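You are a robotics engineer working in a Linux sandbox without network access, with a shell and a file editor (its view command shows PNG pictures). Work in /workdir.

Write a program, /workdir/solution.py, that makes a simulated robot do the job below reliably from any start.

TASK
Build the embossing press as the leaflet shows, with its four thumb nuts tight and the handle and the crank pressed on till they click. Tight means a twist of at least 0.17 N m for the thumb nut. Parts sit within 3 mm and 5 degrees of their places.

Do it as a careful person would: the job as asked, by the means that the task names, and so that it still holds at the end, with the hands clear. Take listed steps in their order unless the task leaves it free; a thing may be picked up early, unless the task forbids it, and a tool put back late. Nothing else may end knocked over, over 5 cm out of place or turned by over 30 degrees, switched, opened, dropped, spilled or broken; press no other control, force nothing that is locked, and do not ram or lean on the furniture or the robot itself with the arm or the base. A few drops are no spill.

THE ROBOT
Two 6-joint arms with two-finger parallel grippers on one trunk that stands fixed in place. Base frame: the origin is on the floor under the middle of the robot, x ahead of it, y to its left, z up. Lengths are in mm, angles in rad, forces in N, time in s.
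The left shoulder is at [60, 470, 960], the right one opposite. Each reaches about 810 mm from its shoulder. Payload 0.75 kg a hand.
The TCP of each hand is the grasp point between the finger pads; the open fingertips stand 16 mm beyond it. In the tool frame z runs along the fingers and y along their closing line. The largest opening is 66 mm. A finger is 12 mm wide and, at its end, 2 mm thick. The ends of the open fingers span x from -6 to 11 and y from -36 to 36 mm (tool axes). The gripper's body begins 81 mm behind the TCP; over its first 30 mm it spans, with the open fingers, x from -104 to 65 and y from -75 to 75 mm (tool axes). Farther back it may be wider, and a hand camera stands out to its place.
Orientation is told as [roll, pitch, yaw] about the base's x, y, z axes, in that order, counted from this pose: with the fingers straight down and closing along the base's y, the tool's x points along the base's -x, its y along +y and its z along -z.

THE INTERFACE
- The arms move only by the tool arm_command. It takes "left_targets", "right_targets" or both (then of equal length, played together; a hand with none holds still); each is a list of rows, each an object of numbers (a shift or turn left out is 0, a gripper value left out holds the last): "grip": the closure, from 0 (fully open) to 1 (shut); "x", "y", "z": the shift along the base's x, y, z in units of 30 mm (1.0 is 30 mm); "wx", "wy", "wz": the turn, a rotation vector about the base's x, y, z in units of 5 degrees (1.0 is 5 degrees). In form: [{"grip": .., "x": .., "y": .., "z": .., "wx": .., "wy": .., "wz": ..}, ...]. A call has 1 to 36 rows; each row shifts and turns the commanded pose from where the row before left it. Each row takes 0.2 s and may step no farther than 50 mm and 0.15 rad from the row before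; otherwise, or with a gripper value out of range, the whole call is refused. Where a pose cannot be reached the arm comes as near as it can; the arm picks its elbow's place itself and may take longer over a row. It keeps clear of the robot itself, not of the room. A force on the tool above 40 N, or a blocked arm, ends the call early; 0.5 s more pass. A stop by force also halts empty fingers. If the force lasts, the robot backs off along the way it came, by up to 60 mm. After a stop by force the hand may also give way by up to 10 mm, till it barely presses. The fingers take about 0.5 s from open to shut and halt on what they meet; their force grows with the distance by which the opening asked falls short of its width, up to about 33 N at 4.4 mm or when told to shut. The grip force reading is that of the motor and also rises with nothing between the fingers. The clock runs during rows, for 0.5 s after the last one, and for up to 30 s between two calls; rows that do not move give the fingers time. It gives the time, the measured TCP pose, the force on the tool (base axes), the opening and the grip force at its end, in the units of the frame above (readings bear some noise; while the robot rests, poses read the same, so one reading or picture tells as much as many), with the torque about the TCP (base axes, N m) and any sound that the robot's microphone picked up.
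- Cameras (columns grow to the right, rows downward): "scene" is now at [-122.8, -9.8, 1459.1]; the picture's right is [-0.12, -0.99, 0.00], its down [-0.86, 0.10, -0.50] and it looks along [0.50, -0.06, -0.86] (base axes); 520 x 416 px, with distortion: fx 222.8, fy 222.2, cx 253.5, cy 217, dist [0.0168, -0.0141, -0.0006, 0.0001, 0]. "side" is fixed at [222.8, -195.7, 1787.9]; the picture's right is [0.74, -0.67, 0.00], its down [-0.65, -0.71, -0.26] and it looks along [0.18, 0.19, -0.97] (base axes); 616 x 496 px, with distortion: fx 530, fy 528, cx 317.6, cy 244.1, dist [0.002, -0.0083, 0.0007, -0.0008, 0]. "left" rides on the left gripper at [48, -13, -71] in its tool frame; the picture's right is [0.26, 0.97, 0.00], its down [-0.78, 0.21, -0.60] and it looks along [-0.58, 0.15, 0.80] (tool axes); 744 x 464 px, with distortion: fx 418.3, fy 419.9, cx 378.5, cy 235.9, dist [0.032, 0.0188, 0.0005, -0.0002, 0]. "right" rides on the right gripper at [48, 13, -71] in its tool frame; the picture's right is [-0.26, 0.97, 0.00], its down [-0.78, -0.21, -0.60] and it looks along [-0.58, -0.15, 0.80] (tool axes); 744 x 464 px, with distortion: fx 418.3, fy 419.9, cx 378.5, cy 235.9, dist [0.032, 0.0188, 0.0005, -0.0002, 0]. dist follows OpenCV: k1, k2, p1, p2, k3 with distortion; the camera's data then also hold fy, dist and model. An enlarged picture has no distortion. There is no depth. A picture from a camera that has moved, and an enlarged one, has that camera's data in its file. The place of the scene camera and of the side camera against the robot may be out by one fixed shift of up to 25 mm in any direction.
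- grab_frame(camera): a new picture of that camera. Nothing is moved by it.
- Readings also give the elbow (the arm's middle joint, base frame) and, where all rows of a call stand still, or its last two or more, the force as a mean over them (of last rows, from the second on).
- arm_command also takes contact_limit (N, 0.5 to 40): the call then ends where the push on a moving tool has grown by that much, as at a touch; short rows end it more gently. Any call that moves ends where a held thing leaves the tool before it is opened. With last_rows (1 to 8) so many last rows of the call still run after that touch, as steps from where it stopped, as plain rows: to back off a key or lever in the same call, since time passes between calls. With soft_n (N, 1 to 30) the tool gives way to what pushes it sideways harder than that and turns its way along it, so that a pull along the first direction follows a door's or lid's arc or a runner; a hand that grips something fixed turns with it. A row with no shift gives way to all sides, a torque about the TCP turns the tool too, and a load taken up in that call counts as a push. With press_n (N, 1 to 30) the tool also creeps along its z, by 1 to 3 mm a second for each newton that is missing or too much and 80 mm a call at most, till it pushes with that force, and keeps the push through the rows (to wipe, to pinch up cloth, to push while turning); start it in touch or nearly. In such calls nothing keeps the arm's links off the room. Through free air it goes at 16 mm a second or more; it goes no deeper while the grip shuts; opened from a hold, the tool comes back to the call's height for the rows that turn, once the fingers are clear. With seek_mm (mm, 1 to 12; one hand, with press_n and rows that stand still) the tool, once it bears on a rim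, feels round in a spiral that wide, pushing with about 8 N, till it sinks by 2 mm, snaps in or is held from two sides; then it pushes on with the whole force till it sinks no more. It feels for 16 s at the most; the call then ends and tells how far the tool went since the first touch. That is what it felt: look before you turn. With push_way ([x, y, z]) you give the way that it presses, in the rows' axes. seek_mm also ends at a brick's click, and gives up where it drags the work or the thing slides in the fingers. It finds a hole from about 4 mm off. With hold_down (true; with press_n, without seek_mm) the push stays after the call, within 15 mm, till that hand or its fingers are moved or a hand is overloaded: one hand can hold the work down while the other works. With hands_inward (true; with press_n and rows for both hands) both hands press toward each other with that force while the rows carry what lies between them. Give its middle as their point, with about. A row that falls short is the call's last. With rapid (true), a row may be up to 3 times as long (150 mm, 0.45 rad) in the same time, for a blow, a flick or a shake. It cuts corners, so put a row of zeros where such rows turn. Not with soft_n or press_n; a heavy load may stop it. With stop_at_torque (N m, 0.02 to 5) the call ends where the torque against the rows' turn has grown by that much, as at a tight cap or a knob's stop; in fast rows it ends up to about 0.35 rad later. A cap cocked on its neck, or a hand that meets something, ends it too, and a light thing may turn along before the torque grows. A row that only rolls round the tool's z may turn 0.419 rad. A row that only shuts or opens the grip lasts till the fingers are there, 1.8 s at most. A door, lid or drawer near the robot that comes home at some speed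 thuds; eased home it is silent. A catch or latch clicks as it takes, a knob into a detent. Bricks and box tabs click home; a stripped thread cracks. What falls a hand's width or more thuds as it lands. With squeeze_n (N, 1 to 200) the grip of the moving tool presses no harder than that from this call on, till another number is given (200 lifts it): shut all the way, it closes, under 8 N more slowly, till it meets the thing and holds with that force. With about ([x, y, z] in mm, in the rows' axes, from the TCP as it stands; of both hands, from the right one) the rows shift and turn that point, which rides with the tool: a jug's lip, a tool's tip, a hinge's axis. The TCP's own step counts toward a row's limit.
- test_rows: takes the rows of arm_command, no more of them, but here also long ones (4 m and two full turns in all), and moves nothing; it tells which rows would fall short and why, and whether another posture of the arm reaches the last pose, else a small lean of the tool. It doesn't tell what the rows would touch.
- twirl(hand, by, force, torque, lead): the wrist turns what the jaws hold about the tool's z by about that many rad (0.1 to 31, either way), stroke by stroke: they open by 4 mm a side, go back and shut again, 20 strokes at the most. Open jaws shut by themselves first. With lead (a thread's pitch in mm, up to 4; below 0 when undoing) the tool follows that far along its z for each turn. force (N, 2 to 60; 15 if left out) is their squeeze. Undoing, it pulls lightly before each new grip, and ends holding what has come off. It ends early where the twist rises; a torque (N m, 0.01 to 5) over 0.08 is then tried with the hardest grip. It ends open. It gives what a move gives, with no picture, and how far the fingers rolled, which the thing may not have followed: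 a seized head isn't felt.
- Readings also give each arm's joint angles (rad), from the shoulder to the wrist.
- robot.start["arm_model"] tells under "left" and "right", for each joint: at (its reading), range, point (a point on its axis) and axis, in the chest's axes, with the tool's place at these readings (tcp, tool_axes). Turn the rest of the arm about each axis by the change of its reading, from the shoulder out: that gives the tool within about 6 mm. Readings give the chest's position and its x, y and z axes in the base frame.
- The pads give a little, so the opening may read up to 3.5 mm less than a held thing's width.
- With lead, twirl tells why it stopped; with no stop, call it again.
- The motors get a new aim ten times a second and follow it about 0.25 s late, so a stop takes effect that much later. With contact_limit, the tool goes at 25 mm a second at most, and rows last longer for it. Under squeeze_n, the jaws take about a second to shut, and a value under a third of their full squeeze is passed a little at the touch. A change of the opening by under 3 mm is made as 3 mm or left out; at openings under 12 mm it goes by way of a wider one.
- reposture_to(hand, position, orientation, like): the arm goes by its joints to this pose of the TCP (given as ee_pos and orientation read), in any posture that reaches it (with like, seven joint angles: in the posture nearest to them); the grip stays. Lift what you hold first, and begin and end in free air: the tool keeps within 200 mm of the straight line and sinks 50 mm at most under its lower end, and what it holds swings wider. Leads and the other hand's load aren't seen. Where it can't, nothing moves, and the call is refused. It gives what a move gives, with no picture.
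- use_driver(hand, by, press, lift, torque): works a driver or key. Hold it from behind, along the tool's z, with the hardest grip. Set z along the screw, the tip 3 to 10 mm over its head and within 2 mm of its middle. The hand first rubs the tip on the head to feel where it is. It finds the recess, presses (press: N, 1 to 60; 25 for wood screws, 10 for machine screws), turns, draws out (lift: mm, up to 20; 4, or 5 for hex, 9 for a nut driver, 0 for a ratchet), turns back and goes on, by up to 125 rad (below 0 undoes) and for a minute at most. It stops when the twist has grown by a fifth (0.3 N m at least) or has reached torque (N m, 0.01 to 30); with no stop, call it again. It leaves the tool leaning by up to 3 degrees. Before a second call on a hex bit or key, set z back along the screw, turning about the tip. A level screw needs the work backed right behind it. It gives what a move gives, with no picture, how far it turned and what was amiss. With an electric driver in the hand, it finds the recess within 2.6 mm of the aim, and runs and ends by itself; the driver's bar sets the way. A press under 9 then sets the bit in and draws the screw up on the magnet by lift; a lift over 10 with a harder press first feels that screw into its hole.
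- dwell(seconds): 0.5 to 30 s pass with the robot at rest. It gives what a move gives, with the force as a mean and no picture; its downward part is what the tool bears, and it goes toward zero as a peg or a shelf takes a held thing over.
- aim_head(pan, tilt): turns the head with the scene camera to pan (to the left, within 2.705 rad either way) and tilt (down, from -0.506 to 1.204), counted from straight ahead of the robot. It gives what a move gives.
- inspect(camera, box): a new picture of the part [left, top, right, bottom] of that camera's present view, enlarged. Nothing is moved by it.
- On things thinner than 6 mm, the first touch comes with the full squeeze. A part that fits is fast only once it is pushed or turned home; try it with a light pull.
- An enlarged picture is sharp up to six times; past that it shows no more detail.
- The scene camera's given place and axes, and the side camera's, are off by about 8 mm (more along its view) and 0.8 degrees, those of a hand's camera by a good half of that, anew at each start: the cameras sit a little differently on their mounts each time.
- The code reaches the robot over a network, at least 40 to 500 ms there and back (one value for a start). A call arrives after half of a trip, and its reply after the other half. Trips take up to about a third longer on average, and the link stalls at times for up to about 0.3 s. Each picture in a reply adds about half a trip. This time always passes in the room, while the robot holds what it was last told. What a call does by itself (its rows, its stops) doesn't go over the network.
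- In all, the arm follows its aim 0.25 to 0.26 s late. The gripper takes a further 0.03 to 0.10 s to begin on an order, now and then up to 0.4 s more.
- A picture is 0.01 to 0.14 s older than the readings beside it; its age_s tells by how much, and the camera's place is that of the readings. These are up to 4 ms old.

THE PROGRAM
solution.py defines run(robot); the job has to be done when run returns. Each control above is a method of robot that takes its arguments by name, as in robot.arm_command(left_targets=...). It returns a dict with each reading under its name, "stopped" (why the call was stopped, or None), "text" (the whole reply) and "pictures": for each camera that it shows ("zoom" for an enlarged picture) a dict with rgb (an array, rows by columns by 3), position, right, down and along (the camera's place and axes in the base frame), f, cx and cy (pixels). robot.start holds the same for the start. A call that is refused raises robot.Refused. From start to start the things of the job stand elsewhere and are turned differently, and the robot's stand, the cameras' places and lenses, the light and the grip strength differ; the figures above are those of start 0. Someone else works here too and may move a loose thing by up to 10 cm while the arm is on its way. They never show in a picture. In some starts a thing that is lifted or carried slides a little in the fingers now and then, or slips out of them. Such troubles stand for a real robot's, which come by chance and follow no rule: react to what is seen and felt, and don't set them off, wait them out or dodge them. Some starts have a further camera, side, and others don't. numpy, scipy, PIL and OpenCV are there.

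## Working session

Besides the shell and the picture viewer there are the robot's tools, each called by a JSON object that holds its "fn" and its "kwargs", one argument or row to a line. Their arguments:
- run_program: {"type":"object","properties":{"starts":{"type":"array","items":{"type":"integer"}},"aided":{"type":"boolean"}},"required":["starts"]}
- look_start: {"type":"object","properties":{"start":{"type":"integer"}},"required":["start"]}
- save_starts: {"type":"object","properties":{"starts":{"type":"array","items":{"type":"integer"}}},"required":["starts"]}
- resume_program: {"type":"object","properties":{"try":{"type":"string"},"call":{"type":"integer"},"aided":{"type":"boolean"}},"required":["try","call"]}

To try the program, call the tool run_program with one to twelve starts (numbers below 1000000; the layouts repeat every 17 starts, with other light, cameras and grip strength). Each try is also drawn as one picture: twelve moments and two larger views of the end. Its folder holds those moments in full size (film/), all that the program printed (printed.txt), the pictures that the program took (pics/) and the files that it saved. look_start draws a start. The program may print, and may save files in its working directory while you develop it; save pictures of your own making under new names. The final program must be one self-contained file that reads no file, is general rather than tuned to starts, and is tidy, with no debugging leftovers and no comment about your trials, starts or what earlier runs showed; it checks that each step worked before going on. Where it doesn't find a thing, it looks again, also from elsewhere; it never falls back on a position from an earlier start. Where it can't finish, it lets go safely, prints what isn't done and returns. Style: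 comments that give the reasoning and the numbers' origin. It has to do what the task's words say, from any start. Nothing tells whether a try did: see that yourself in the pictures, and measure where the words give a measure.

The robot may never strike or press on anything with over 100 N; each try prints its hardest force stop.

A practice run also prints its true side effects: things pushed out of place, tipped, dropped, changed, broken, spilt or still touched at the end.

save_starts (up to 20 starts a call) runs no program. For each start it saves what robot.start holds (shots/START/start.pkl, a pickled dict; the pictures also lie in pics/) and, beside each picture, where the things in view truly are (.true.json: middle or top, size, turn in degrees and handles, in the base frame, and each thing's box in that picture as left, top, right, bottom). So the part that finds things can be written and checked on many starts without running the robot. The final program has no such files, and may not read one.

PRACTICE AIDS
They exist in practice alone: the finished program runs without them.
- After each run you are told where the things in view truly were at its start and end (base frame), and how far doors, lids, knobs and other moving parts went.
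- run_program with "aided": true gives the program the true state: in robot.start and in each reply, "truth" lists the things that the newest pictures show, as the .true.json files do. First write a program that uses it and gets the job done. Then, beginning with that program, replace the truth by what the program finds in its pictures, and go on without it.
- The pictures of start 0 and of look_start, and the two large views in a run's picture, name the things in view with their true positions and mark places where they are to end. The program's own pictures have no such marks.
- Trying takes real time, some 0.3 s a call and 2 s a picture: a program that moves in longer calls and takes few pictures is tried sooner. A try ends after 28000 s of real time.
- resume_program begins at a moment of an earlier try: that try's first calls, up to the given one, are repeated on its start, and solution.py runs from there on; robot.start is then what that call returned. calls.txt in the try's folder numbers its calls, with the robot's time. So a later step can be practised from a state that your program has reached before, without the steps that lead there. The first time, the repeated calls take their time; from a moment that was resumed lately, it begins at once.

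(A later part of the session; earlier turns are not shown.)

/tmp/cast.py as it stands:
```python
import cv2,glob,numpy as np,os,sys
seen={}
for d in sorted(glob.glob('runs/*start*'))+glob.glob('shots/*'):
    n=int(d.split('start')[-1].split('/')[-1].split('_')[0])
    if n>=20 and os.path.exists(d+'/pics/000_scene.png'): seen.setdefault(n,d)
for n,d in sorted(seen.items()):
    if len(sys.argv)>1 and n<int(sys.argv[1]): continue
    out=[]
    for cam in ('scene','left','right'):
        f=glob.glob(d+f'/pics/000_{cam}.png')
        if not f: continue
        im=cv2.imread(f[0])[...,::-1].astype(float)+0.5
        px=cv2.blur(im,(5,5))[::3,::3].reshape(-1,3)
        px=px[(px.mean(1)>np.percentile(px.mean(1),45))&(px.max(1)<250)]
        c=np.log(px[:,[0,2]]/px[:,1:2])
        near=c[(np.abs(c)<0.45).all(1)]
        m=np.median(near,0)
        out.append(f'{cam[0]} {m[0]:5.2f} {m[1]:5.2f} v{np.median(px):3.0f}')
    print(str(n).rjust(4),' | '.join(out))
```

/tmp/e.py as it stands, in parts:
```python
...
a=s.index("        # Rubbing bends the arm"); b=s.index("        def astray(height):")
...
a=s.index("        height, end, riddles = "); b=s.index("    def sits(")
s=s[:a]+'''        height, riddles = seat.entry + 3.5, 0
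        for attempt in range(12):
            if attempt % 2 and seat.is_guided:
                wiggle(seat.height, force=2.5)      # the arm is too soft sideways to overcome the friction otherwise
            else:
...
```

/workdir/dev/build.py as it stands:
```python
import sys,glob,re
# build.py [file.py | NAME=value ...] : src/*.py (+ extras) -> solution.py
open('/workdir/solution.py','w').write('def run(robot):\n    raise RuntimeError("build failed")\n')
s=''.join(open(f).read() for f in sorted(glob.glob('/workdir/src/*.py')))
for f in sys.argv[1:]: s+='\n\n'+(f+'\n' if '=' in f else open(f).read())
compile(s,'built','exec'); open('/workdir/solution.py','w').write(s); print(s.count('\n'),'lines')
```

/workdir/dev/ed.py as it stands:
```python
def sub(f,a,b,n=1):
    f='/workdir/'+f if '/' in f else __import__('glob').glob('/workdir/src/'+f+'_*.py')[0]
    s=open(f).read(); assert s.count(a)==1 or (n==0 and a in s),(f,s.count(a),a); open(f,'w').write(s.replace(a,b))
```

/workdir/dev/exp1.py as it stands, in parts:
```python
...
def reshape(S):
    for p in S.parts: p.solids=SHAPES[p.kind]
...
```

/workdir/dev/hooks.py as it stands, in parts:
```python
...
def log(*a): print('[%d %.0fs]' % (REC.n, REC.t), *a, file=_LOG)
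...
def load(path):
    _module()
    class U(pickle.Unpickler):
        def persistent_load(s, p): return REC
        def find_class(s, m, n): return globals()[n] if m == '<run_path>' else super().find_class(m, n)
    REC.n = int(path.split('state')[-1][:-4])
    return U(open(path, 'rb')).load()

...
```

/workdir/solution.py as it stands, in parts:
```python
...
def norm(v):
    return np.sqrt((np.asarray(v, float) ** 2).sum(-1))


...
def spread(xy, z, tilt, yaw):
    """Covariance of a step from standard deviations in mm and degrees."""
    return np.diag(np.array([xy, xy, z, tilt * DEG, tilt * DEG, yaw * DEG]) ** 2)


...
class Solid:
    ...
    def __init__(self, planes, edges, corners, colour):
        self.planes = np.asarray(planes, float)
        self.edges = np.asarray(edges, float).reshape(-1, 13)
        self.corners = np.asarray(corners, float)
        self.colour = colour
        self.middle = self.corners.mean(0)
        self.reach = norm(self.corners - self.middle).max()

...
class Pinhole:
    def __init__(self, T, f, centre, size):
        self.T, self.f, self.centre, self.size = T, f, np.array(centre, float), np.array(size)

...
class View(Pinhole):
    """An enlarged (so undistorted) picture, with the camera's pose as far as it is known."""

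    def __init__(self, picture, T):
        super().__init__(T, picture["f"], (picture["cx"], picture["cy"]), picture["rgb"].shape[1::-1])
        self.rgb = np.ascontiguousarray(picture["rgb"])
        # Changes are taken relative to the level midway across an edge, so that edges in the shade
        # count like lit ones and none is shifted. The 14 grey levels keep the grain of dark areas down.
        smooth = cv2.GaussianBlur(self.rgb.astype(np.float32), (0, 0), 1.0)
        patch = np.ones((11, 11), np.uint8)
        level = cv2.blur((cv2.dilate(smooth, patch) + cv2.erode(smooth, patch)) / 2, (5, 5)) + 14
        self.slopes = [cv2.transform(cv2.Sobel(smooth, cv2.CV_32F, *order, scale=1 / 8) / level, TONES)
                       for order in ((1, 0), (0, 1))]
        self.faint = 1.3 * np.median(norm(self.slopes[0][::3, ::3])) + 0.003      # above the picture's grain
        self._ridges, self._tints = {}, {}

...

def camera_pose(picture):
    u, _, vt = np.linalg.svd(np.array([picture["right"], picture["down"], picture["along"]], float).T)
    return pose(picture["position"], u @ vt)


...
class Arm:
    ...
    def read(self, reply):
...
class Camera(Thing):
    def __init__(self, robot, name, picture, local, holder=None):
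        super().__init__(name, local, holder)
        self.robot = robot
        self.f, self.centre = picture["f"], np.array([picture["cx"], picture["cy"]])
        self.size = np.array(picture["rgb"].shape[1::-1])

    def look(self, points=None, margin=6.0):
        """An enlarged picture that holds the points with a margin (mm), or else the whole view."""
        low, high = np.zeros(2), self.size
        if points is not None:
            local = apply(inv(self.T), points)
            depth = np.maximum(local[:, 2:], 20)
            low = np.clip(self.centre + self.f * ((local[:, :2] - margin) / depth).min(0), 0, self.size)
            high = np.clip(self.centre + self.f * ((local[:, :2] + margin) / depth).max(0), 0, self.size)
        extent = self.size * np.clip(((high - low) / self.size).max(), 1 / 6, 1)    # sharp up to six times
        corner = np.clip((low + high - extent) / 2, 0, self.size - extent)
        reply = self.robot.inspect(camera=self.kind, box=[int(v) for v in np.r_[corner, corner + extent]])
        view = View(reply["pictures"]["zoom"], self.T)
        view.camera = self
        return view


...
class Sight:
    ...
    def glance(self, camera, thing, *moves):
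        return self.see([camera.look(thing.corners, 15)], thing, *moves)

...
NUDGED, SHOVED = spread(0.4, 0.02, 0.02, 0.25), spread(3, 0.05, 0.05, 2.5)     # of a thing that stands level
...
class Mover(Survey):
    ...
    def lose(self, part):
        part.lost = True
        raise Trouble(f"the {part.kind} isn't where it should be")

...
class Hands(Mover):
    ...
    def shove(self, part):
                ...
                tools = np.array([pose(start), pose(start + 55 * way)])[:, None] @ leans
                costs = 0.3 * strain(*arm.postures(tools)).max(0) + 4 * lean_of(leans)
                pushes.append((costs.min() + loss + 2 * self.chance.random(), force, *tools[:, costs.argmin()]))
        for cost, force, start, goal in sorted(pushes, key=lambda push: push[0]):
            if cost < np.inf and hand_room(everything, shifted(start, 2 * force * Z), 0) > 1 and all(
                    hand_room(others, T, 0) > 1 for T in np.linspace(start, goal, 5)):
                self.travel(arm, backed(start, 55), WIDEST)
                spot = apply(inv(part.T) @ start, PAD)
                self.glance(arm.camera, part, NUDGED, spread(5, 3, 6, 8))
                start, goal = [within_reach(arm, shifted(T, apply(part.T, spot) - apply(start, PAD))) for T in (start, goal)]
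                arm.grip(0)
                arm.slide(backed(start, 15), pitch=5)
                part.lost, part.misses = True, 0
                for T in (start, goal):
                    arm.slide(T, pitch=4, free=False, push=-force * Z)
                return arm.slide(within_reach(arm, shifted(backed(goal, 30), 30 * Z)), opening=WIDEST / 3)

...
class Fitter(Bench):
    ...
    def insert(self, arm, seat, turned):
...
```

{"fn": "save_starts", "kwargs": {
  "starts": [1000,1001,1002,1003,1004,1005,1006,1007,1008,1009,1010,1011,1012,1013,1014,1015,1016,1017,1018,1019]
}}

```text
shots/1000: start.pkl, pics/000_scene.true.json, pics/000_right.true.json, pics/000_left.true.json, pics/000_side.true.json
shots/1001: start.pkl, pics/000_scene.true.json, pics/000_right.true.json, pics/000_left.true.json, pics/000_side.true.json
shots/1002: start.pkl, pics/000_scene.true.json, pics/000_right.true.json, pics/000_left.true.json, pics/000_side.true.json
shots/1003: start.pkl, pics/000_scene.true.json, pics/000_right.true.json, pics/000_left.true.json, pics/000_side.true.json
shots/1004: start.pkl, pics/000_scene.true.json, pics/000_right.true.json, pics/000_left.true.json, pics/000_side.true.json
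shots/1005: start.pkl, pics/000_scene.true.json, pics/000_right.true.json, pics/000_left.true.json, pics/000_side.true.json
shots/1006: start.pkl, pics/000_scene.true.json, pics/000_right.true.json, pics/000_left.true.json, pics/000_side.true.json
shots/1007: start.pkl, pics/000_scene.true.json, pics/000_right.true.json, pics/000_left.true.json, pics/000_side.true.json
shots/1008: start.pkl, pics/000_scene.true.json, pics/000_right.true.json, pics/000_left.true.json, pics/000_side.true.json
shots/1009: start.pkl, pics/000_scene.true.json, pics/000_right.true.json, pics/000_left.true.json, pics/000_side.true.json
shots/1010: start.pkl, pics/000_scene.true.json, pics/000_right.true.json, pics/000_left.true.json, pics/000_side.true.json
shots/1011: start.pkl, pics/000_scene.true.json, pics/000_right.true.json, pics/000_left.true.json, pics/000_side.true.json
shots/1012: start.pkl, pics/000_scene.true.json, pics/000_right.true.json, pics/000_left.true.json, pics/000_side.true.json
shots/1013: start.pkl, pics/000_scene.true.json, pics/000_right.true.json, pics/000_left.true.json, pics/000_side.true.json
shots/1014: start.pkl, pics/000_scene.true.json, pics/000_right.true.json, pics/000_left.true.json, pics/000_side.true.json
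shots/1015: start.pkl, pics/000_scene.true.json, pics/000_right.true.json, pics/000_left.true.json, pics/000_side.true.json
shots/1016: start.pkl, pics/000_scene.true.json, pics/000_right.true.json, pics/000_left.true.json, pics/000_side.true.json
shots/1017: start.pkl, pics/000_scene.true.json, pics/000_right.true.json, pics/000_left.true.json, pics/000_side.true.json
shots/1018: start.pkl, pics/000_scene.true.json, pics/000_right.true.json, pics/000_left.true.json, pics/000_side.true.json
shots/1019: start.pkl, pics/000_scene.true.json, pics/000_right.true.json, pics/000_left.true.json, pics/000_side.true.json
```

```bash
cd /workdir && python /tmp/cast.py 1000 2>/dev/null | head -70
```

```text
1000 s  0.05 -0.00 v136 | l  0.04 -0.04 v152 | r  0.04 -0.03 v152
1001 s  0.04 -0.02 v153 | l  0.03 -0.05 v141 | r  0.03 -0.04 v158
1002 s  0.10 -0.06 v151 | l  0.09 -0.09 v176 | r  0.06 -0.07 v164
1003 s  0.04 -0.06 v178 | l  0.04 -0.09 v154 | r  0.07 -0.09 v148
1004 s -0.05  0.11 v176 | l  0.03 -0.04 v168 | r  0.01 -0.04 v163
1005 s  0.02  0.01 v157 | l -0.03  0.00 v168 | r -0.04  0.03 v151
1006 s  0.03 -0.01 v164 | l  0.03 -0.02 v160 | r  0.04 -0.03 v142
1007 s -0.01 -0.00 v142 | l  0.03 -0.03 v180 | r  0.02 -0.04 v140
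1008 s  0.03 -0.03 v179 | l  0.03 -0.03 v171 | r  0.01 -0.03 v191
1009 s  0.03 -0.01 v163 | l  0.02 -0.04 v186 | r  0.00 -0.04 v163
1010 s  0.03 -0.06 v149 | l  0.02 -0.04 v156 | r  0.00 -0.04 v157
1011 s -0.03  0.05 v185 | l  0.00  0.01 v196 | r -0.02  0.02 v196
1012 s  0.01  0.02 v174 | l  0.08 -0.08 v162 | r  0.01  0.01 v122
1013 s  0.04  0.02 v153 | l -0.04  0.05 v170 | r -0.02  0.02 v137
1014 s  0.02 -0.02 v184 | l  0.08 -0.05 v181 | r -0.00 -0.05 v158
1015 s -0.00 -0.00 v190 | l  0.00  0.02 v164 | r  0.02 -0.00 v145
1016 s  0.04 -0.07 v131 | l  0.04 -0.07 v177 | r  0.02 -0.09 v152
1017 s  0.06 -0.06 v164 | l  0.05 -0.09 v173 | r  0.03 -0.07 v145
1018 s  0.03 -0.01 v168 | l  0.02 -0.02 v150 | r  0.06 -0.07 v139
1019 s  0.05 -0.03 v163 | l  0.04 -0.06 v132 | r  0.04 -0.04 v159
```

{"fn": "save_starts", "kwargs": {
  "starts": [1020,1021,1022,1023,1024,1025,1026,1027,1028,1029,1030,1031,1032,1033,1034,1035,1036,1037,1038,1039]
}}

```text
shots/1020: start.pkl, pics/000_scene.true.json, pics/000_right.true.json, pics/000_left.true.json, pics/000_side.true.json
shots/1021: start.pkl, pics/000_scene.true.json, pics/000_right.true.json, pics/000_left.true.json, pics/000_side.true.json
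shots/1022: start.pkl, pics/000_scene.true.json, pics/000_right.true.json, pics/000_left.true.json, pics/000_side.true.json
shots/1023: start.pkl, pics/000_scene.true.json, pics/000_right.true.json, pics/000_left.true.json, pics/000_side.true.json
shots/1024: start.pkl, pics/000_scene.true.json, pics/000_right.true.json, pics/000_left.true.json, pics/000_side.true.json
shots/1025: start.pkl, pics/000_scene.true.json, pics/000_right.true.json, pics/000_left.true.json, pics/000_side.true.json
shots/1026: start.pkl, pics/000_scene.true.json, pics/000_right.true.json, pics/000_left.true.json, pics/000_side.true.json
shots/1027: start.pkl, pics/000_scene.true.json, pics/000_right.true.json, pics/000_left.true.json, pics/000_side.true.json
shots/1028: start.pkl, pics/000_scene.true.json, pics/000_right.true.json, pics/000_left.true.json, pics/000_side.true.json
shots/1029: start.pkl, pics/000_scene.true.json, pics/000_right.true.json, pics/000_left.true.json, pics/000_side.true.json
shots/1030: start.pkl, pics/000_scene.true.json, pics/000_right.true.json, pics/000_left.true.json, pics/000_side.true.json
shots/1031: start.pkl, pics/000_scene.true.json, pics/000_right.true.json, pics/000_left.true.json, pics/000_side.true.json
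shots/1032: start.pkl, pics/000_scene.true.json, pics/000_right.true.json, pics/000_left.true.json, pics/000_side.true.json
shots/1033: start.pkl, pics/000_scene.true.json, pics/000_right.true.json, pics/000_left.true.json, pics/000_side.true.json
shots/1034: start.pkl, pics/000_scene.true.json, pics/000_right.true.json, pics/000_left.true.json, pics/000_side.true.json
shots/1035: start.pkl, pics/000_scene.true.json, pics/000_right.true.json, pics/000_left.true.json, pics/000_side.true.json
shots/1036: start.pkl, pics/000_scene.true.json, pics/000_right.true.json, pics/000_left.true.json, pics/000_side.true.json
shots/1037: start.pkl, pics/000_scene.true.json, pics/000_right.true.json, pics/000_left.true.json, pics/000_side.true.json
shots/1038: start.pkl, pics/000_scene.true.json, pics/000_right.true.json, pics/000_left.true.json, pics/000_side.true.json
shots/1039: start.pkl, pics/000_scene.true.json, pics/000_right.true.json, pics/000_left.true.json, pics/000_side.true.json
```

{"fn": "save_starts", "kwargs": {
  "starts": [1040,1041,1042,1043,1044,1045,1046,1047,1048,1049,1050,1051,1052,1053,1054,1055,1056,1057,1058,1059]
}}

```text
shots/1040: start.pkl, pics/000_scene.true.json, pics/000_right.true.json, pics/000_left.true.json, pics/000_side.true.json
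shots/1041: start.pkl, pics/000_scene.true.json, pics/000_right.true.json, pics/000_left.true.json, pics/000_side.true.json
shots/1042: start.pkl, pics/000_scene.true.json, pics/000_right.true.json, pics/000_left.true.json, pics/000_side.true.json
shots/1043: start.pkl, pics/000_scene.true.json, pics/000_right.true.json, pics/000_left.true.json, pics/000_side.true.json
shots/1044: start.pkl, pics/000_scene.true.json, pics/000_right.true.json, pics/000_left.true.json, pics/000_side.true.json
shots/1045: start.pkl, pics/000_scene.true.json, pics/000_right.true.json, pics/000_left.true.json, pics/000_side.true.json
shots/1046: start.pkl, pics/000_scene.true.json, pics/000_right.true.json, pics/000_left.true.json, pics/000_side.true.json
shots/1047: start.pkl, pics/000_scene.true.json, pics/000_right.true.json, pics/000_left.true.json, pics/000_side.true.json
shots/1048: start.pkl, pics/000_scene.true.json, pics/000_right.true.json, pics/000_left.true.json, pics/000_side.true.json
shots/1049: start.pkl, pics/000_scene.true.json, pics/000_right.true.json, pics/000_left.true.json, pics/000_side.true.json
shots/1050: start.pkl, pics/000_scene.true.json, pics/000_right.true.json, pics/000_left.true.json, pics/000_side.true.json
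shots/1051: start.pkl, pics/000_scene.true.json, pics/000_right.true.json, pics/000_left.true.json, pics/000_side.true.json
shots/1052: start.pkl, pics/000_scene.true.json, pics/000_right.true.json, pics/000_left.true.json, pics/000_side.true.json
shots/1053: start.pkl, pics/000_scene.true.json, pics/000_right.true.json, pics/000_left.true.json, pics/000_side.true.json
shots/1054: start.pkl, pics/000_scene.true.json, pics/000_right.true.json, pics/000_left.true.json, pics/000_side.true.json
shots/1055: start.pkl, pics/000_scene.true.json, pics/000_right.true.json, pics/000_left.true.json, pics/000_side.true.json
shots/1056: start.pkl, pics/000_scene.true.json, pics/000_right.true.json, pics/000_left.true.json, pics/000_side.true.json
shots/1057: start.pkl, pics/000_scene.true.json, pics/000_right.true.json, pics/000_left.true.json, pics/000_side.true.json
shots/1058: start.pkl, pics/000_scene.true.json, pics/000_right.true.json, pics/000_left.true.json, pics/000_side.true.json
shots/1059: start.pkl, pics/000_scene.true.json, pics/000_right.true.json, pics/000_left.true.json, pics/000_side.true.json
```

```bash
cd /workdir && cat > /tmp/cast2.py <<'E'
import cv2,glob,numpy as np,os,sys
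seen={}
for d in sorted(glob.glob('runs/*start*'))+glob.glob('shots/*'):
    n=int(d.split('start')[-1].split('/')[-1].split('_')[0])
    if os.path.exists(d+'/pics/000_scene.png'): seen[n]=d
for cam in ('scene','left','right'):
    rows=[]
    for n,d in sorted(seen.items()):
        f=glob.glob(d+f'/pics/000_{cam}.png')
        if not f: continue
        im=cv2.imread(f[0])[...,::-1].astype(float)+0.5
        px=cv2.blur(im,(5,5))[::3,::3].reshape(-1,3)
        px=px[(px.mean(1)>np.percentile(px.mean(1),45))&(px.max(1)<250)]
        c=np.log(px[:,[0,2]]/px[:,1:2])
        m=np.median(c[(np.abs(c)<0.45).all(1)],0)
        g=im.mean(2)
        noise=np.median(np.abs(g-cv2.blur(g,(3,3))))
        gr=lambda a: np.percentile(np.hypot(*np.gradient(a)),99.5)
        rows.append((n,m[0],m[1],np.median(g),noise,gr(g)/gr(cv2.GaussianBlur(g,(0,0),2)),(im.max(2)>253).mean()))
    r=np.array(rows)
    print(cam,len(r))
    for k,name in enumerate(('R/G','B/G','level','noise','sharp','clipped'),1):
        o=np.argsort(r[:,k])
        print('  ',name,'low',[(int(r[i,0]),round(r[i,k],2)) for i in o[:3]],'med',round(np.median(r[:,k]),2),'high',[(int(r[i,0]),round(r[i,k],2)) for i in o[-3:]])
E
python /tmp/cast2.py 2>/dev/null | sed 's/np.float64//g'
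```

```text
scene 92
   R/G low [(19, (-0.05)), (1004, (-0.05)), (1039, (-0.05))] med 0.03 high [(1002, (0.1)), (1052, (0.11)), (36, (0.21))]
   B/G low [(36, (-0.1)), (1038, (-0.09)), (16, (-0.08))] med -0.01 high [(1011, (0.05)), (1039, (0.09)), (1004, (0.11))]
   level low [(1051, (65.5)), (25, (69.5)), (1049, (72.17))] med 108.17 high [(1003, (154.83)), (1021, (159.17)), (1030, (163.83))]
   noise low [(36, (0.44)), (11, (0.44)), (1011, (0.48))] med 0.81 high [(29, (1.48)), (1029, (1.48)), (1031, (1.52))]
   sharp low [(1050, (2.0)), (1001, (2.17)), (1, (2.22))] med 2.7 high [(1013, (3.12)), (1016, (3.17)), (1010, (3.21))]
   clipped low [(7, (0.0)), (4, (0.0)), (11, (0.0))] med 0.0 high [(1003, (0.06)), (5, (0.08)), (8, (0.08))]
left 92
   R/G low [(1042, (-0.05)), (1025, (-0.04)), (1013, (-0.04))] med 0.03 high [(1002, (0.09)), (1026, (0.18)), (1021, (0.23))]
   B/G low [(1021, (-0.23)), (29, (-0.12)), (1026, (-0.12))] med -0.04 high [(1059, (0.04)), (1036, (0.04)), (1013, (0.05))]
   level low [(25, (108.83)), (11, (109.17)), (1019, (111.17))] med 141.0 high [(14, (165.17)), (1042, (183.83)), (15, (196.17))]
   noise low [(1057, (0.44)), (1001, (0.44)), (1055, (0.48))] med 0.7 high [(1, (1.41)), (1034, (1.44)), (9, (1.48))]
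   sharp low [(1001, (1.7)), (1008, (1.73)), (34, (1.75))] med 2.26 high [(1039, (2.86)), (11, (2.87)), (1026, (2.87))]
   clipped low [(0, (0.0)), (11, (0.0)), (35, (0.0))] med 0.0 high [(1021, (0.13)), (1042, (0.18)), (15, (0.23))]
right 92
   R/G low [(48, (-0.07)), (1005, (-0.04)), (1050, (-0.04))] med 0.02 high [(1054, (0.08)), (1056, (0.08)), (3, (0.08))]
   B/G low [(29, (-0.14)), (3, (-0.12)), (1048, (-0.11))] med -0.04 high [(1059, (0.04)), (1033, (0.04)), (1036, (0.06))]
   level low [(45, (87.5)), (12, (90.5)), (1012, (95.5))] med 120.0 high [(1031, (155.5)), (0, (156.83)), (1011, (163.5))]
   noise low [(12, (0.44)), (24, (0.44)), (1026, (0.44))] med 0.78 high [(13, (1.41)), (1014, (1.44)), (1003, (1.44))]
   sharp low [(1041, (1.87)), (4, (1.89)), (1011, (1.89))] med 2.39 high [(10, (3.05)), (1039, (3.1)), (34, (3.14))]
   clipped low [(6, (0.0)), (12, (0.0)), (18, (0.0))] med 0.01 high [(3, (0.1)), (47, (0.11)), (1031, (0.16))]
```

```bash
cd /workdir && python - <<'E'
exec(open('dev/ed.py').read())
sub('c','''    def __init__(self, picture, T):
        super().__init__(T, picture["f"], (picture["cx"], picture["cy"]), picture["rgb"].shape[1::-1])
        self.rgb = np.ascontiguousarray(picture["rgb"])
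''','''    def __init__(self, picture, T, gains=1):
        super().__init__(T, picture["f"], (picture["cx"], picture["cy"]), picture["rgb"].shape[1::-1])
        self.rgb = np.ascontiguousarray(np.minimum(picture["rgb"] * gains, 255), np.uint8)
''')
sub('c','''def camera_pose(picture):''','''def white_balance(rgb):
    """Gains that undo a camera's colour cast. Walls and table, the brighter half of a wide picture, are
    grey but for 3 % of warmth from the wood. Another 3 % change with the view, and are let be."""
    pixels = cv2.blur(np.ascontiguousarray(rgb), (5, 5))[rgb.max(2) < 250] + 0.5
    tints = np.log(pixels / pixels[:, 1:2])[pixels.sum(1) > np.median(pixels.sum(1))]
    cast = np.median(tints[norm(tints) <= max(0.5, norm(tints).min())], axis=0) - (0.03, 0, -0.03)
    return np.exp(np.clip(cast, -0.03, 0.03) - cast)


def camera_pose(picture):''')
sub('g','''        self.size = np.array(picture["rgb"].shape[1::-1])
''','''        self.size, self.gains = np.array(picture["rgb"].shape[1::-1]), white_balance(picture["rgb"])
''')
sub('g','''View(reply["pictures"]["zoom"], self.T)''','''View(reply["pictures"]["zoom"], self.T, self.gains)''')
sub('j','''                self.glance(arm.camera, part, NUDGED, spread(5, 3, 6, 8))
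                start, goal =''','''                part.misses += 1
                if not self.glance(arm.camera, part, NUDGED, spread(5, 3, 6, 8)) and part.misses <= 3:
                    self.lose(part)
                start, goal =''')
E
python dev/build.py && python - <<'E'
import sys; sys.path.insert(0,'/workdir')
import solution as S, cv2, numpy as np
ims=[]
for f in ['shots/1021/pics/000_left.png','shots/1026/pics/000_left.png','shots/15/pics/000_left.png','runs/049_start36/pics/022_scene.png']:
    im=cv2.imread(f)[...,::-1]; g=S.white_balance(im); print(f,g.round(2))
    b=np.minimum(im*g,255).astype(np.uint8)
    ims.append(np.hstack([cv2.resize(x,(480,300)) for x in (np.ascontiguousarray(im),b)]))
cv2.imwrite('v/a.png',np.vstack(ims)[...,::-1])
E
```

```text
2645 lines
shots/1021/pics/000_left.png [0.85 1.   1.19]
shots/1026/pics/000_left.png [0.88 1.   1.06]
shots/15/pics/000_left.png [1. 1. 1.]
runs/049_start36/pics/022_scene.png [0.86 1.   1.05]
```

View /workdir/v/a.png

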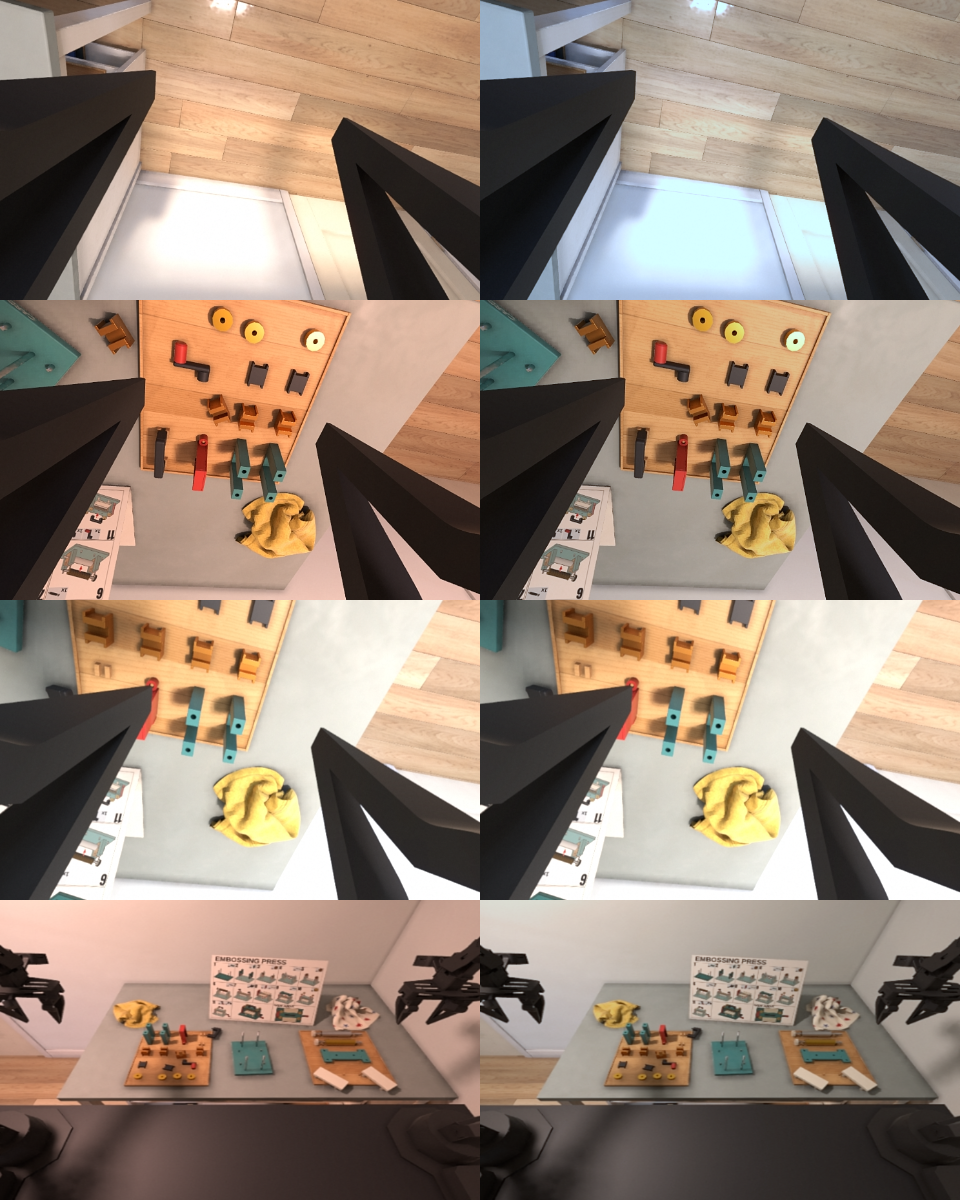

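```bash
cd /workdir && python - <<'E'
import pickle,glob,numpy as np
rows=[]
for f in sorted(glob.glob('shots/*/start.pkl')):
    s=pickle.load(open(f,'rb')); n=int(f.split('/')[1])
    rows.append([n,*s['left_ee_pos'],*s['left_orientation'],s['left_gripper_width'],*s['right_ee_pos'],*s['right_orientation'],s['right_gripper_width'],*s['chest position']])
r=np.array(rows); np.set_printoptions(precision=2,suppress=True,linewidth=200)
for p in (0,5,50,95,100): print(p,np.percentile(r[:,1:],p,axis=0))
med=np.median(r,0)
for x in r:
    if np.abs(x[4:7]).max()>0.3 or np.abs(x[11:14]).max()>0.3 or x[3]<900 or x[10]<900 or x[2]>520 or x[9]<-500 or x[1]<200 or x[8]<200: print(x[:15])
E
sed -n 1,229p src/f_arm.py
```

```text
0 [ 266.8    89.    978.8    -0.02    0.01   -0.     65.9   261.5  -259.5   954.5    -0.02    0.01    0.     65.9    -0.3    -0.2   959.7 ]
5 [ 302.28  130.14  982.67    0.01    0.01   -0.     65.9   275.66 -161.15  976.11   -0.02    0.01    0.     65.9    -0.2    -0.1   959.9 ]
50 [ 357.65  221.8  1037.85    0.01    0.01   -0.     66.    326.3   -85.1  1030.     -0.01    0.01    0.01   66.      0.      0.    960.  ]
95 [ 439.78  349.53 1082.52    0.01    0.02    0.     66.1   380.59  -42.19 1077.68   -0.01    0.01    0.01   66.1     0.1     0.1   960.11]
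100 [ 465.1   755.5  1085.9     0.01    0.02    0.     66.1   411.9   -29.6  1084.5    -0.01    0.01    0.01   66.1     0.2     0.2   960.2 ]
[1014.    285.7   755.5  1072.2    -0.02    0.02    0.     66.    340.3   -89.6   993.7    -0.01    0.01    0.01   66.  ]
[1021.    305.3   738.8  1073.9    -0.02    0.02    0.     66.1   265.   -114.8  1074.8    -0.02    0.01    0.     66.1 ]


# ----------------------------------------------------------------------------------------------
# The arms.
# ----------------------------------------------------------------------------------------------

# A joint stops this far (rad) short of its aim, and sags by this much for each mm that its load
# stands out. Both come from comparing aims with readings; the rest is learnt move by move.
FRICTION = np.array([2.7, 13.2, 7.6, 3.0, 3.8, 2.5]) / 1e3
SAG = np.array([0, 4.3, 2.8, 3.0, 1.0, 0]) / 1e5
SCATTER = np.array([1.3, 3.0, 4.5, 2.0, 3.5, 2.5]) / 1e3
STIFFNESS = np.array([50, 265, 190, 55, 37, 9.5]) * 1e3      # N mm a rad, from the joints' lag under load
ROW_UNITS = np.array([30, 30, 30, 5 * DEG, 5 * DEG, 5 * DEG])
WIDEST, FULL_SQUEEZE = 66.0, 200


class Trouble(Exception):
    """A step didn't work out; whoever asked for it may try another way."""


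class NoWay(Trouble):
    """A move wasn't begun, for lack of reach or room."""


class Refused(Trouble):
    """The robot didn't take a call."""


class Arm:
    """One arm. Postures q are in the terms of the readings; poses T are true ones.

    The filter's unknowns are the joints' zero errors, the error of the arm's stand, and the
    rounding of the present readings.
    """

    holder = None

    def __init__(self, robot, name, belief):
        self.robot, self.name, self.belief, self.other = robot, name, belief, None
        self.side = 1 if name == "left" else -1
        self.chain = Chain(robot.start["arm_model"][name], robot.start["chest position"])
        self.zeros, self.rounding, self.stand = np.zeros(6), np.zeros(6), np.eye(4)
        # The task gives 2 to 6 degrees at the tool; pictures show that most of it is in the wrist.
        belief.add(self, np.diag(np.r_[[0.012] * 3, [0.04] * 3, [5] * 3, [0.008] * 3, [0] * 6] ** 2))
        self.q, self.squeeze, self.busy, self.clicks = self.chain.at, None, False, 0
        self.held, self.grasp, self.width = None, None, 0.0     # the part in the fingers, how it was taken, their opening
        self.read(robot.start)
        self.lose_aim()

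    def pose_at(self, q):
        return self.stand @ self.chain.pose(q + self.zeros + self.rounding)

    def postures(self, T, like=None):
        """The postures that put the tool at these poses, and the room that each has."""
        return self.chain.solve(inv(self.stand) @ T, self.zeros + self.rounding, like)

    def reaches(self, T, room=0.03):
        return self.postures(T)[1].min() > room

    def motion(self, point):
        joints = np.kron(np.eye(2), self.stand[:3, :3]) @ self.chain.jacobian(self.q + self.zeros)
        joints = lever(point - self.T[:3, 3]) @ joints
        return np.c_[joints, lever(point - self.chain.shoulder), joints]

    def correct(self, change):
        self.zeros, self.rounding = self.zeros + change[:6], self.rounding + change[12:]
        shoulder = pose(self.chain.shoulder)
        self.stand = stepped(shoulder, change[6:12]) @ inv(shoulder) @ self.stand
        self.T = self.pose_at(self.q)

    def read(self, reply):
        axes = Rotation.from_euler("xyz", reply[self.name + "_orientation"]).as_matrix() @ DOWN
        q = np.array(reply[self.name + "_joint angles"])[MOVING]
        # The pose is given more finely than the angles, so they are trimmed to it.
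        miss = step_between(self.chain.pose(q), pose(reply[self.name + "_ee_pos"], axes))
        q = q + np.clip(np.linalg.lstsq(self.chain.jacobian(q), miss, rcond=None)[0], -0.01, 0.01)
        moved = np.abs(q - self.q)
        if moved.max() > 3e-4:
            # Encoder steps are 1.5 mrad; what the links flex by changes slowly with the posture.
            self.rounding = np.zeros(6)
            self.belief.forget(self.slot[12:], np.eye(6) * 0.0007 ** 2)
            self.belief.loosen(self.slot[:6], np.eye(6) * 0.0012 ** 2 * min(norm(moved), 1))
        self.q, self.T = q, self.pose_at(q)
        self.opening = reply[self.name + "_gripper_width"]
        self.force = np.array(reply[self.name + "_ft_force"])
        self.twist = np.array(reply[self.name + "_wrist_torque"]) @ -axes[:, 2]
        self.reply = reply

    def sag(self, q):
        T, points, axes = self.chain.links(q)
        loads = np.array([points[4]] * 3 + [T[:3, 3]] * 3)
        return SAG * np.cross(axes, loads - points)[:, 2]

    def lose_aim(self):
        self.aim, self.aligned = self.chain.pose(self.q), False
        self.bias, self.bias_doubt = np.zeros(6), 9 * SCATTER ** 2

    def reposture(self, q):
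        aim = self.chain.pose(q + self.sag(q))
        position, angles = aim[:3, 3].round(1), Rotation.from_matrix(aim[:3, :3] @ DOWN).as_euler("xyz").round(3)
        self.call("reposture_to", hand=self.name, position=position.tolist(), orientation=angles.tolist(),
                  like=np.insert(q, 2, 0).tolist())
        self.aim = pose(position, Rotation.from_euler("xyz", angles).as_matrix() @ DOWN)
        self.bias, self.bias_doubt, self.aligned = np.zeros(6), 4 * SCATTER ** 2, True

    def align(self):
        """Rows count from the commanded pose, which no reading tells; a move by the joints sets it anew."""
        with suppress(Refused):     # too near to things; it then waits for another time
            self.reposture(self.q)

    def call(self, control, **arguments):
        try:
            self.read(getattr(self.robot, control)(**arguments))
        except self.robot.Refused as refusal:
            raise Refused(f"the {self.name} arm refused: {refusal}") from None
        self.other.read(self.reply)
        sounds = " ".join(line for line in self.reply["text"].splitlines() if line.startswith("heard"))
        self.clicks += "click" in sounds or "snap" in sounds
        if self.reply["stopped"]:
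            for arm in (self, self.other):      # a stop makes the measured poses the commanded ones
                arm.lose_aim()
            raise Trouble(self.reply["stopped"])
        if self.grip_changed:
            raise Trouble(f"the {self.held.kind} has turned in the fingers or left them")

    @property
    def grip_changed(self):
        return self.held is not None and abs(self.opening - self.width) > 2.5

    @property
    def slip(self):
        """How far the held part has moved in the fingers."""
        return self.miss(self.held.T @ self.grasp.T)

    @property
    def is_blocked(self):
        return norm(self.force) > 16        # the joints' friction alone shows as up to 15 N

    def send(self, aims, opening=None, **options):
        """Play rows that lead through these aims of the joints."""
        rows, reached, aim = [], [], self.aim
        for q in aims:
            whole = step_between(aim, self.chain.pose(q))
            count = int(max(norm(whole[:3]) / 48, norm(whole[3:]) / 0.145) / (3 if "rapid" in options else 1)) + 1
            step = np.r_[np.round(whole[:3] / count, 1), np.round(whole[3:] / count, 4)]    # as the robot rounds
            for _ in range(count):
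                aim = stepped(aim, step)
                reached.append(aim)
                rows.append(dict(zip(("x", "y", "z", "wx", "wy", "wz"), (step / ROW_UNITS).tolist())))
        if opening is not None:
            rows[0]["grip"] = float(np.clip(1 - opening / WIDEST, 0, 1))
        for first in range(0, len(rows), 36):
            self.call("arm_command", **{self.name + "_targets": rows[first:first + 36]}, **options)
            self.aim = reached[first:first + 36][-1]

    def play(self, path, free=True, push=ORIGIN, **options):
        """Follow postures, aiming ahead by each joint's friction and by its lag under the push (N).
        A joint that isn't to move is aimed at the middle of its dead band, where friction holds it."""
        path = np.array([self.q] * 3 + list(path))
        ways = np.clip((path[3:] - path[:-3]) / 0.002, -1, 1)
        ways = np.where(np.abs(path[3:] - path[2:-1]) > 0.002, np.sign(path[3:] - path[2:-1]), ways)
        self.send([q + self.sag(q) + self.bias + way * FRICTION + force @ self.chain.jacobian(q)[:3] / STIFFNESS
                   for q, way, force in zip(path[3:], ways, np.broadcast_to(push, (len(ways), 3)))], **options)
        if free and not self.is_blocked:        # what is left over in free air is the arm's own error
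            self.bias_doubt += SCATTER ** 2 * (0.1 + 3 * min(norm(path[-1] - path[0]), 1))
            gain = np.abs(ways[-1]) * self.bias_doubt / (self.bias_doubt + SCATTER ** 2)
            self.bias = np.clip(self.bias + gain * (path[-1] - self.q), -0.03, 0.03)
            self.bias_doubt *= 1 - gain
            self.aligned &= np.abs(self.bias).max() < 0.02      # more than friction explains

    def follow(self, path, opening):
        """Play a long way. Rows don't tell how the forearm is to roll where the wrist passes through
        straight, so that stretch is gone by the joints."""
        wrist = np.array([self.q, *path])[:, 4]
        bent = np.r_[0, np.flatnonzero(np.abs(wrist) > 0.2), len(path)]
        done = 0
        for before, after in zip(bent, bent[1:]):
            if wrist[before] * wrist[after] < 0:
                self.keep_to(path[done:before] or [self.q], opening)
                done = after - 1
                try:
                    self.reposture(path[done])
                except Refused:
                    self.keep_to(path[before:after], opening)
        self.keep_to(path[done:], opening)

    def keep_to(self, path, opening):
        self.play(path, opening=opening)
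        if np.abs(self.q - path[-1]).max() > 0.7:
            self.lose_aim()
            self.align()
            raise Trouble(f"the {self.name} arm has left its way")

    def relax(self):
        self.play([self.q], free=False)

    def line(self, start, goal, pitch=12.0, room=0.0):
        """Postures along the straight way from a posture to a pose, about pitch mm apart; None if out of reach."""
        T = self.pose_at(start)
        whole = step_between(T, goal)
        count = int(max(norm(whole[:3]), 200 * norm(whole[3:])) / pitch) + 1
        path, rooms = self.postures(np.array([stepped(T, whole * i / count) for i in range(count + 1)]), start)
        return list(path[1:]) if rooms[1:].min() > room and np.abs(np.diff(path, axis=0)).max() < 1 else None

    def slide(self, goal, pitch=12.0, **options):
        path = self.line(self.q, goal, pitch, room=-0.1)
        if path is None:
            raise NoWay(f"the {self.name} arm doesn't reach")
        self.play(path, **options)

    def miss(self, goal):
        """How far off the tool is, in mm; a turn counts as it shows 40 mm from the TCP."""
        step = step_between(self.T, goal)
        return max(norm(step[:3] * (1, 1, 0.7)), 40 * norm(step[3:]))

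    def settle(self, goal, within):
        """A stretched arm scatters more, so after three tries ever less is asked."""
        for attempt in range(10):
            if self.miss(goal) < within * max(attempt / 2.5, 1):
                break
            if self.is_blocked:
                return self.relax()
            self.slide(goal)

    def grip(self, opening, squeeze=None):
        options = {} if squeeze in (None, self.squeeze) else {"squeeze_n": squeeze}
        self.squeeze = squeeze or self.squeeze
        row = {"grip": float(np.clip(1 - opening / WIDEST, 0, 1))}
        self.call("arm_command", **{self.name + "_targets": [row, row]}, **options)
```

```bash
cd /workdir && python - <<'E'
import cv2,glob,numpy as np
def cast(rgb):
    pixels = cv2.blur(np.ascontiguousarray(rgb), (5, 5))[rgb.max(2) < 250] + 0.5
    tints = np.log(pixels / pixels[:, 1:2])[pixels.sum(1) > np.median(pixels.sum(1))]
    return np.median(tints,0)[[0,2]].round(2), round((rgb.max(2)>=250).mean(),2)
for d in sorted(glob.glob('runs/04[89]_start*')):
    z=sorted(glob.glob(d+'/pics/0[01]*_zoom.png'))
    print(d[5:], *[cast(cv2.imread(f)[...,::-1]) for f in (d+'/pics/000_left.png',z[0],d+'/pics/000_right.png',z[2] if len(z)>2 else z[-1], sorted(glob.glob(d+'/pics/0*_scene.png'))[1])])
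E
```

```text
048_start24 (array([ 0.02, -0.03]), np.float64(0.04)) (array([-0.02,  0.04]), np.float64(0.0)) (array([-0.02, -0.03]), np.float64(0.0)) (array([-0.03,  0.01]), np.float64(0.0)) (array([-0.02,  0.01]), np.float64(0.0))
048_start25 (array([ 0.07, -0.1 ]), np.float64(0.02)) (array([ 0.04, -0.03]), np.float64(0.02)) (array([ 0.02, -0.07]), np.float64(0.09)) (array([ 0.1 , -0.09]), np.float64(0.1)) (array([ 0.08, -0.09]), np.float64(0.01))
048_start26 (array([0.05, 0.01]), np.float64(0.0)) (array([0.03, 0.01]), np.float64(0.0)) (array([ 0.05, -0.01]), np.float64(0.0)) (array([0.06, 0.  ]), np.float64(0.0)) (array([0.03, 0.02]), np.float64(0.0))
048_start27 (array([ 0.01, -0.02]), np.float64(0.01)) (array([ 0.04, -0.02]), np.float64(0.0)) (array([-0.01, -0.01]), np.float64(0.06)) (array([ 0.02, -0.01]), np.float64(0.0)) (array([ 0.05, -0.03]), np.float64(0.0))
048_start29 (array([ 0.07, -0.13]), np.float64(0.13)) (array([ 0.06, -0.06]), np.float64(0.07)) (array([ 0.06, -0.14]), np.float64(0.07)) (array([ 0.07, -0.09]), np.float64(0.0)) (array([-0.04, -0.04]), np.float64(0.0))
048_start34 (array([ 0.01, -0.04]), np.float64(0.0)) (array([ 0.03, -0.03]), np.float64(0.0)) (array([ 0.07, -0.07]), np.float64(0.04)) (array([ 0.09, -0.06]), np.float64(0.0)) (array([ 0.06, -0.06]), np.float64(0.01))
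048_start35 (array([ 0.05, -0.06]), np.float64(0.0)) (array([ 0.04, -0.01]), np.float64(0.0)) (array([ 0.01, -0.05]), np.float64(0.0)) (array([ 0.01, -0.01]), np.float64(0.0)) (array([-0.01,  0.04]), np.float64(0.0))
048_start36 (array([-0.01, -0.01]), np.float64(0.0)) (array([0.01, 0.  ]), np.float64(0.0)) (array([-0.03,  0.01]), np.float64(0.0)) (array([-0.01,  0.01]), np.float64(0.0)) (array([ 0.21, -0.11]), np.float64(0.04))
048_start38 (array([ 0.07, -0.09]), np.float64(0.02)) (array([ 0.04, -0.02]), np.float64(0.0)) (array([ 0.06, -0.1 ]), np.float64(0.0)) (array([ 0.04, -0.03]), np.float64(0.0)) (array([ 0.05, -0.05]), np.float64(0.0))
048_start45 (array([0.01, 0.  ]), np.float64(0.01)) (array([0.03, 0.01]), np.float64(0.0)) (array([-0.01,  0.01]), np.float64(0.0)) (array([0.02, 0.01]), np.float64(0.0)) (array([ 0.05, -0.01]), np.float64(0.01))
048_start47 (array([ 0.06, -0.04]), np.float64(0.08)) (array([0.05, 0.  ]), np.float64(0.0)) (array([ 0.04, -0.05]), np.float64(0.12)) (array([ 0.06, -0.03]), np.float64(0.0)) (array([0.03, 0.  ]), np.float64(0.0))
048_start48 (array([ 0.  , -0.08]), np.float64(0.0)) (array([-0.01, -0.02]), np.float64(0.0)) (array([-0.07, -0.06]), np.float64(0.0)) (array([-0.06, -0.02]), np.float64(0.0)) (array([-0.01, -0.05]), np.float64(0.0))
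049_start1 (array([ 0.03, -0.02]), np.float64(0.01)) (array([0.03, 0.01]), np.float64(0.0)) (array([ 0.07, -0.07]), np.float64(0.05)) (array([ 0.07, -0.05]), np.float64(0.0)) (array([ 0.01, -0.01]), np.float64(0.02))
049_start16 (array([ 0.04, -0.06]), np.float64(0.0)) (array([ 0.03, -0.05]), np.float64(0.0)) (array([ 0.04, -0.07]), np.float64(0.1)) (array([ 0.06, -0.06]), np.float64(0.0)) (array([ 0.04, -0.08]), np.float64(0.0))
049_start36 (array([-0.01, -0.01]), np.float64(0.0)) (array([0.01, 0.  ]), np.float64(0.0)) (array([-0.03,  0.01]), np.float64(0.0)) (array([-0.01,  0.01]), np.float64(0.0)) (array([ 0.21, -0.11]), np.float64(0.04))
049_start4 (array([ 0.01, -0.05]), np.float64(0.0)) (array([ 0.01, -0.  ]), np.float64(0.0)) (array([-0.01, -0.03]), np.float64(0.0)) (array([-0.02,  0.02]), np.float64(0.0)) (array([ 0.02, -0.01]), np.float64(0.0))
049_start45 (array([0.01, 0.  ]), np.float64(0.01)) (array([0.03, 0.01]), np.float64(0.0)) (array([-0.01,  0.01]), np.float64(0.0)) (array([0.02, 0.01]), np.float64(0.0)) (array([ 0.05, -0.01]), np.float64(0.01))
```

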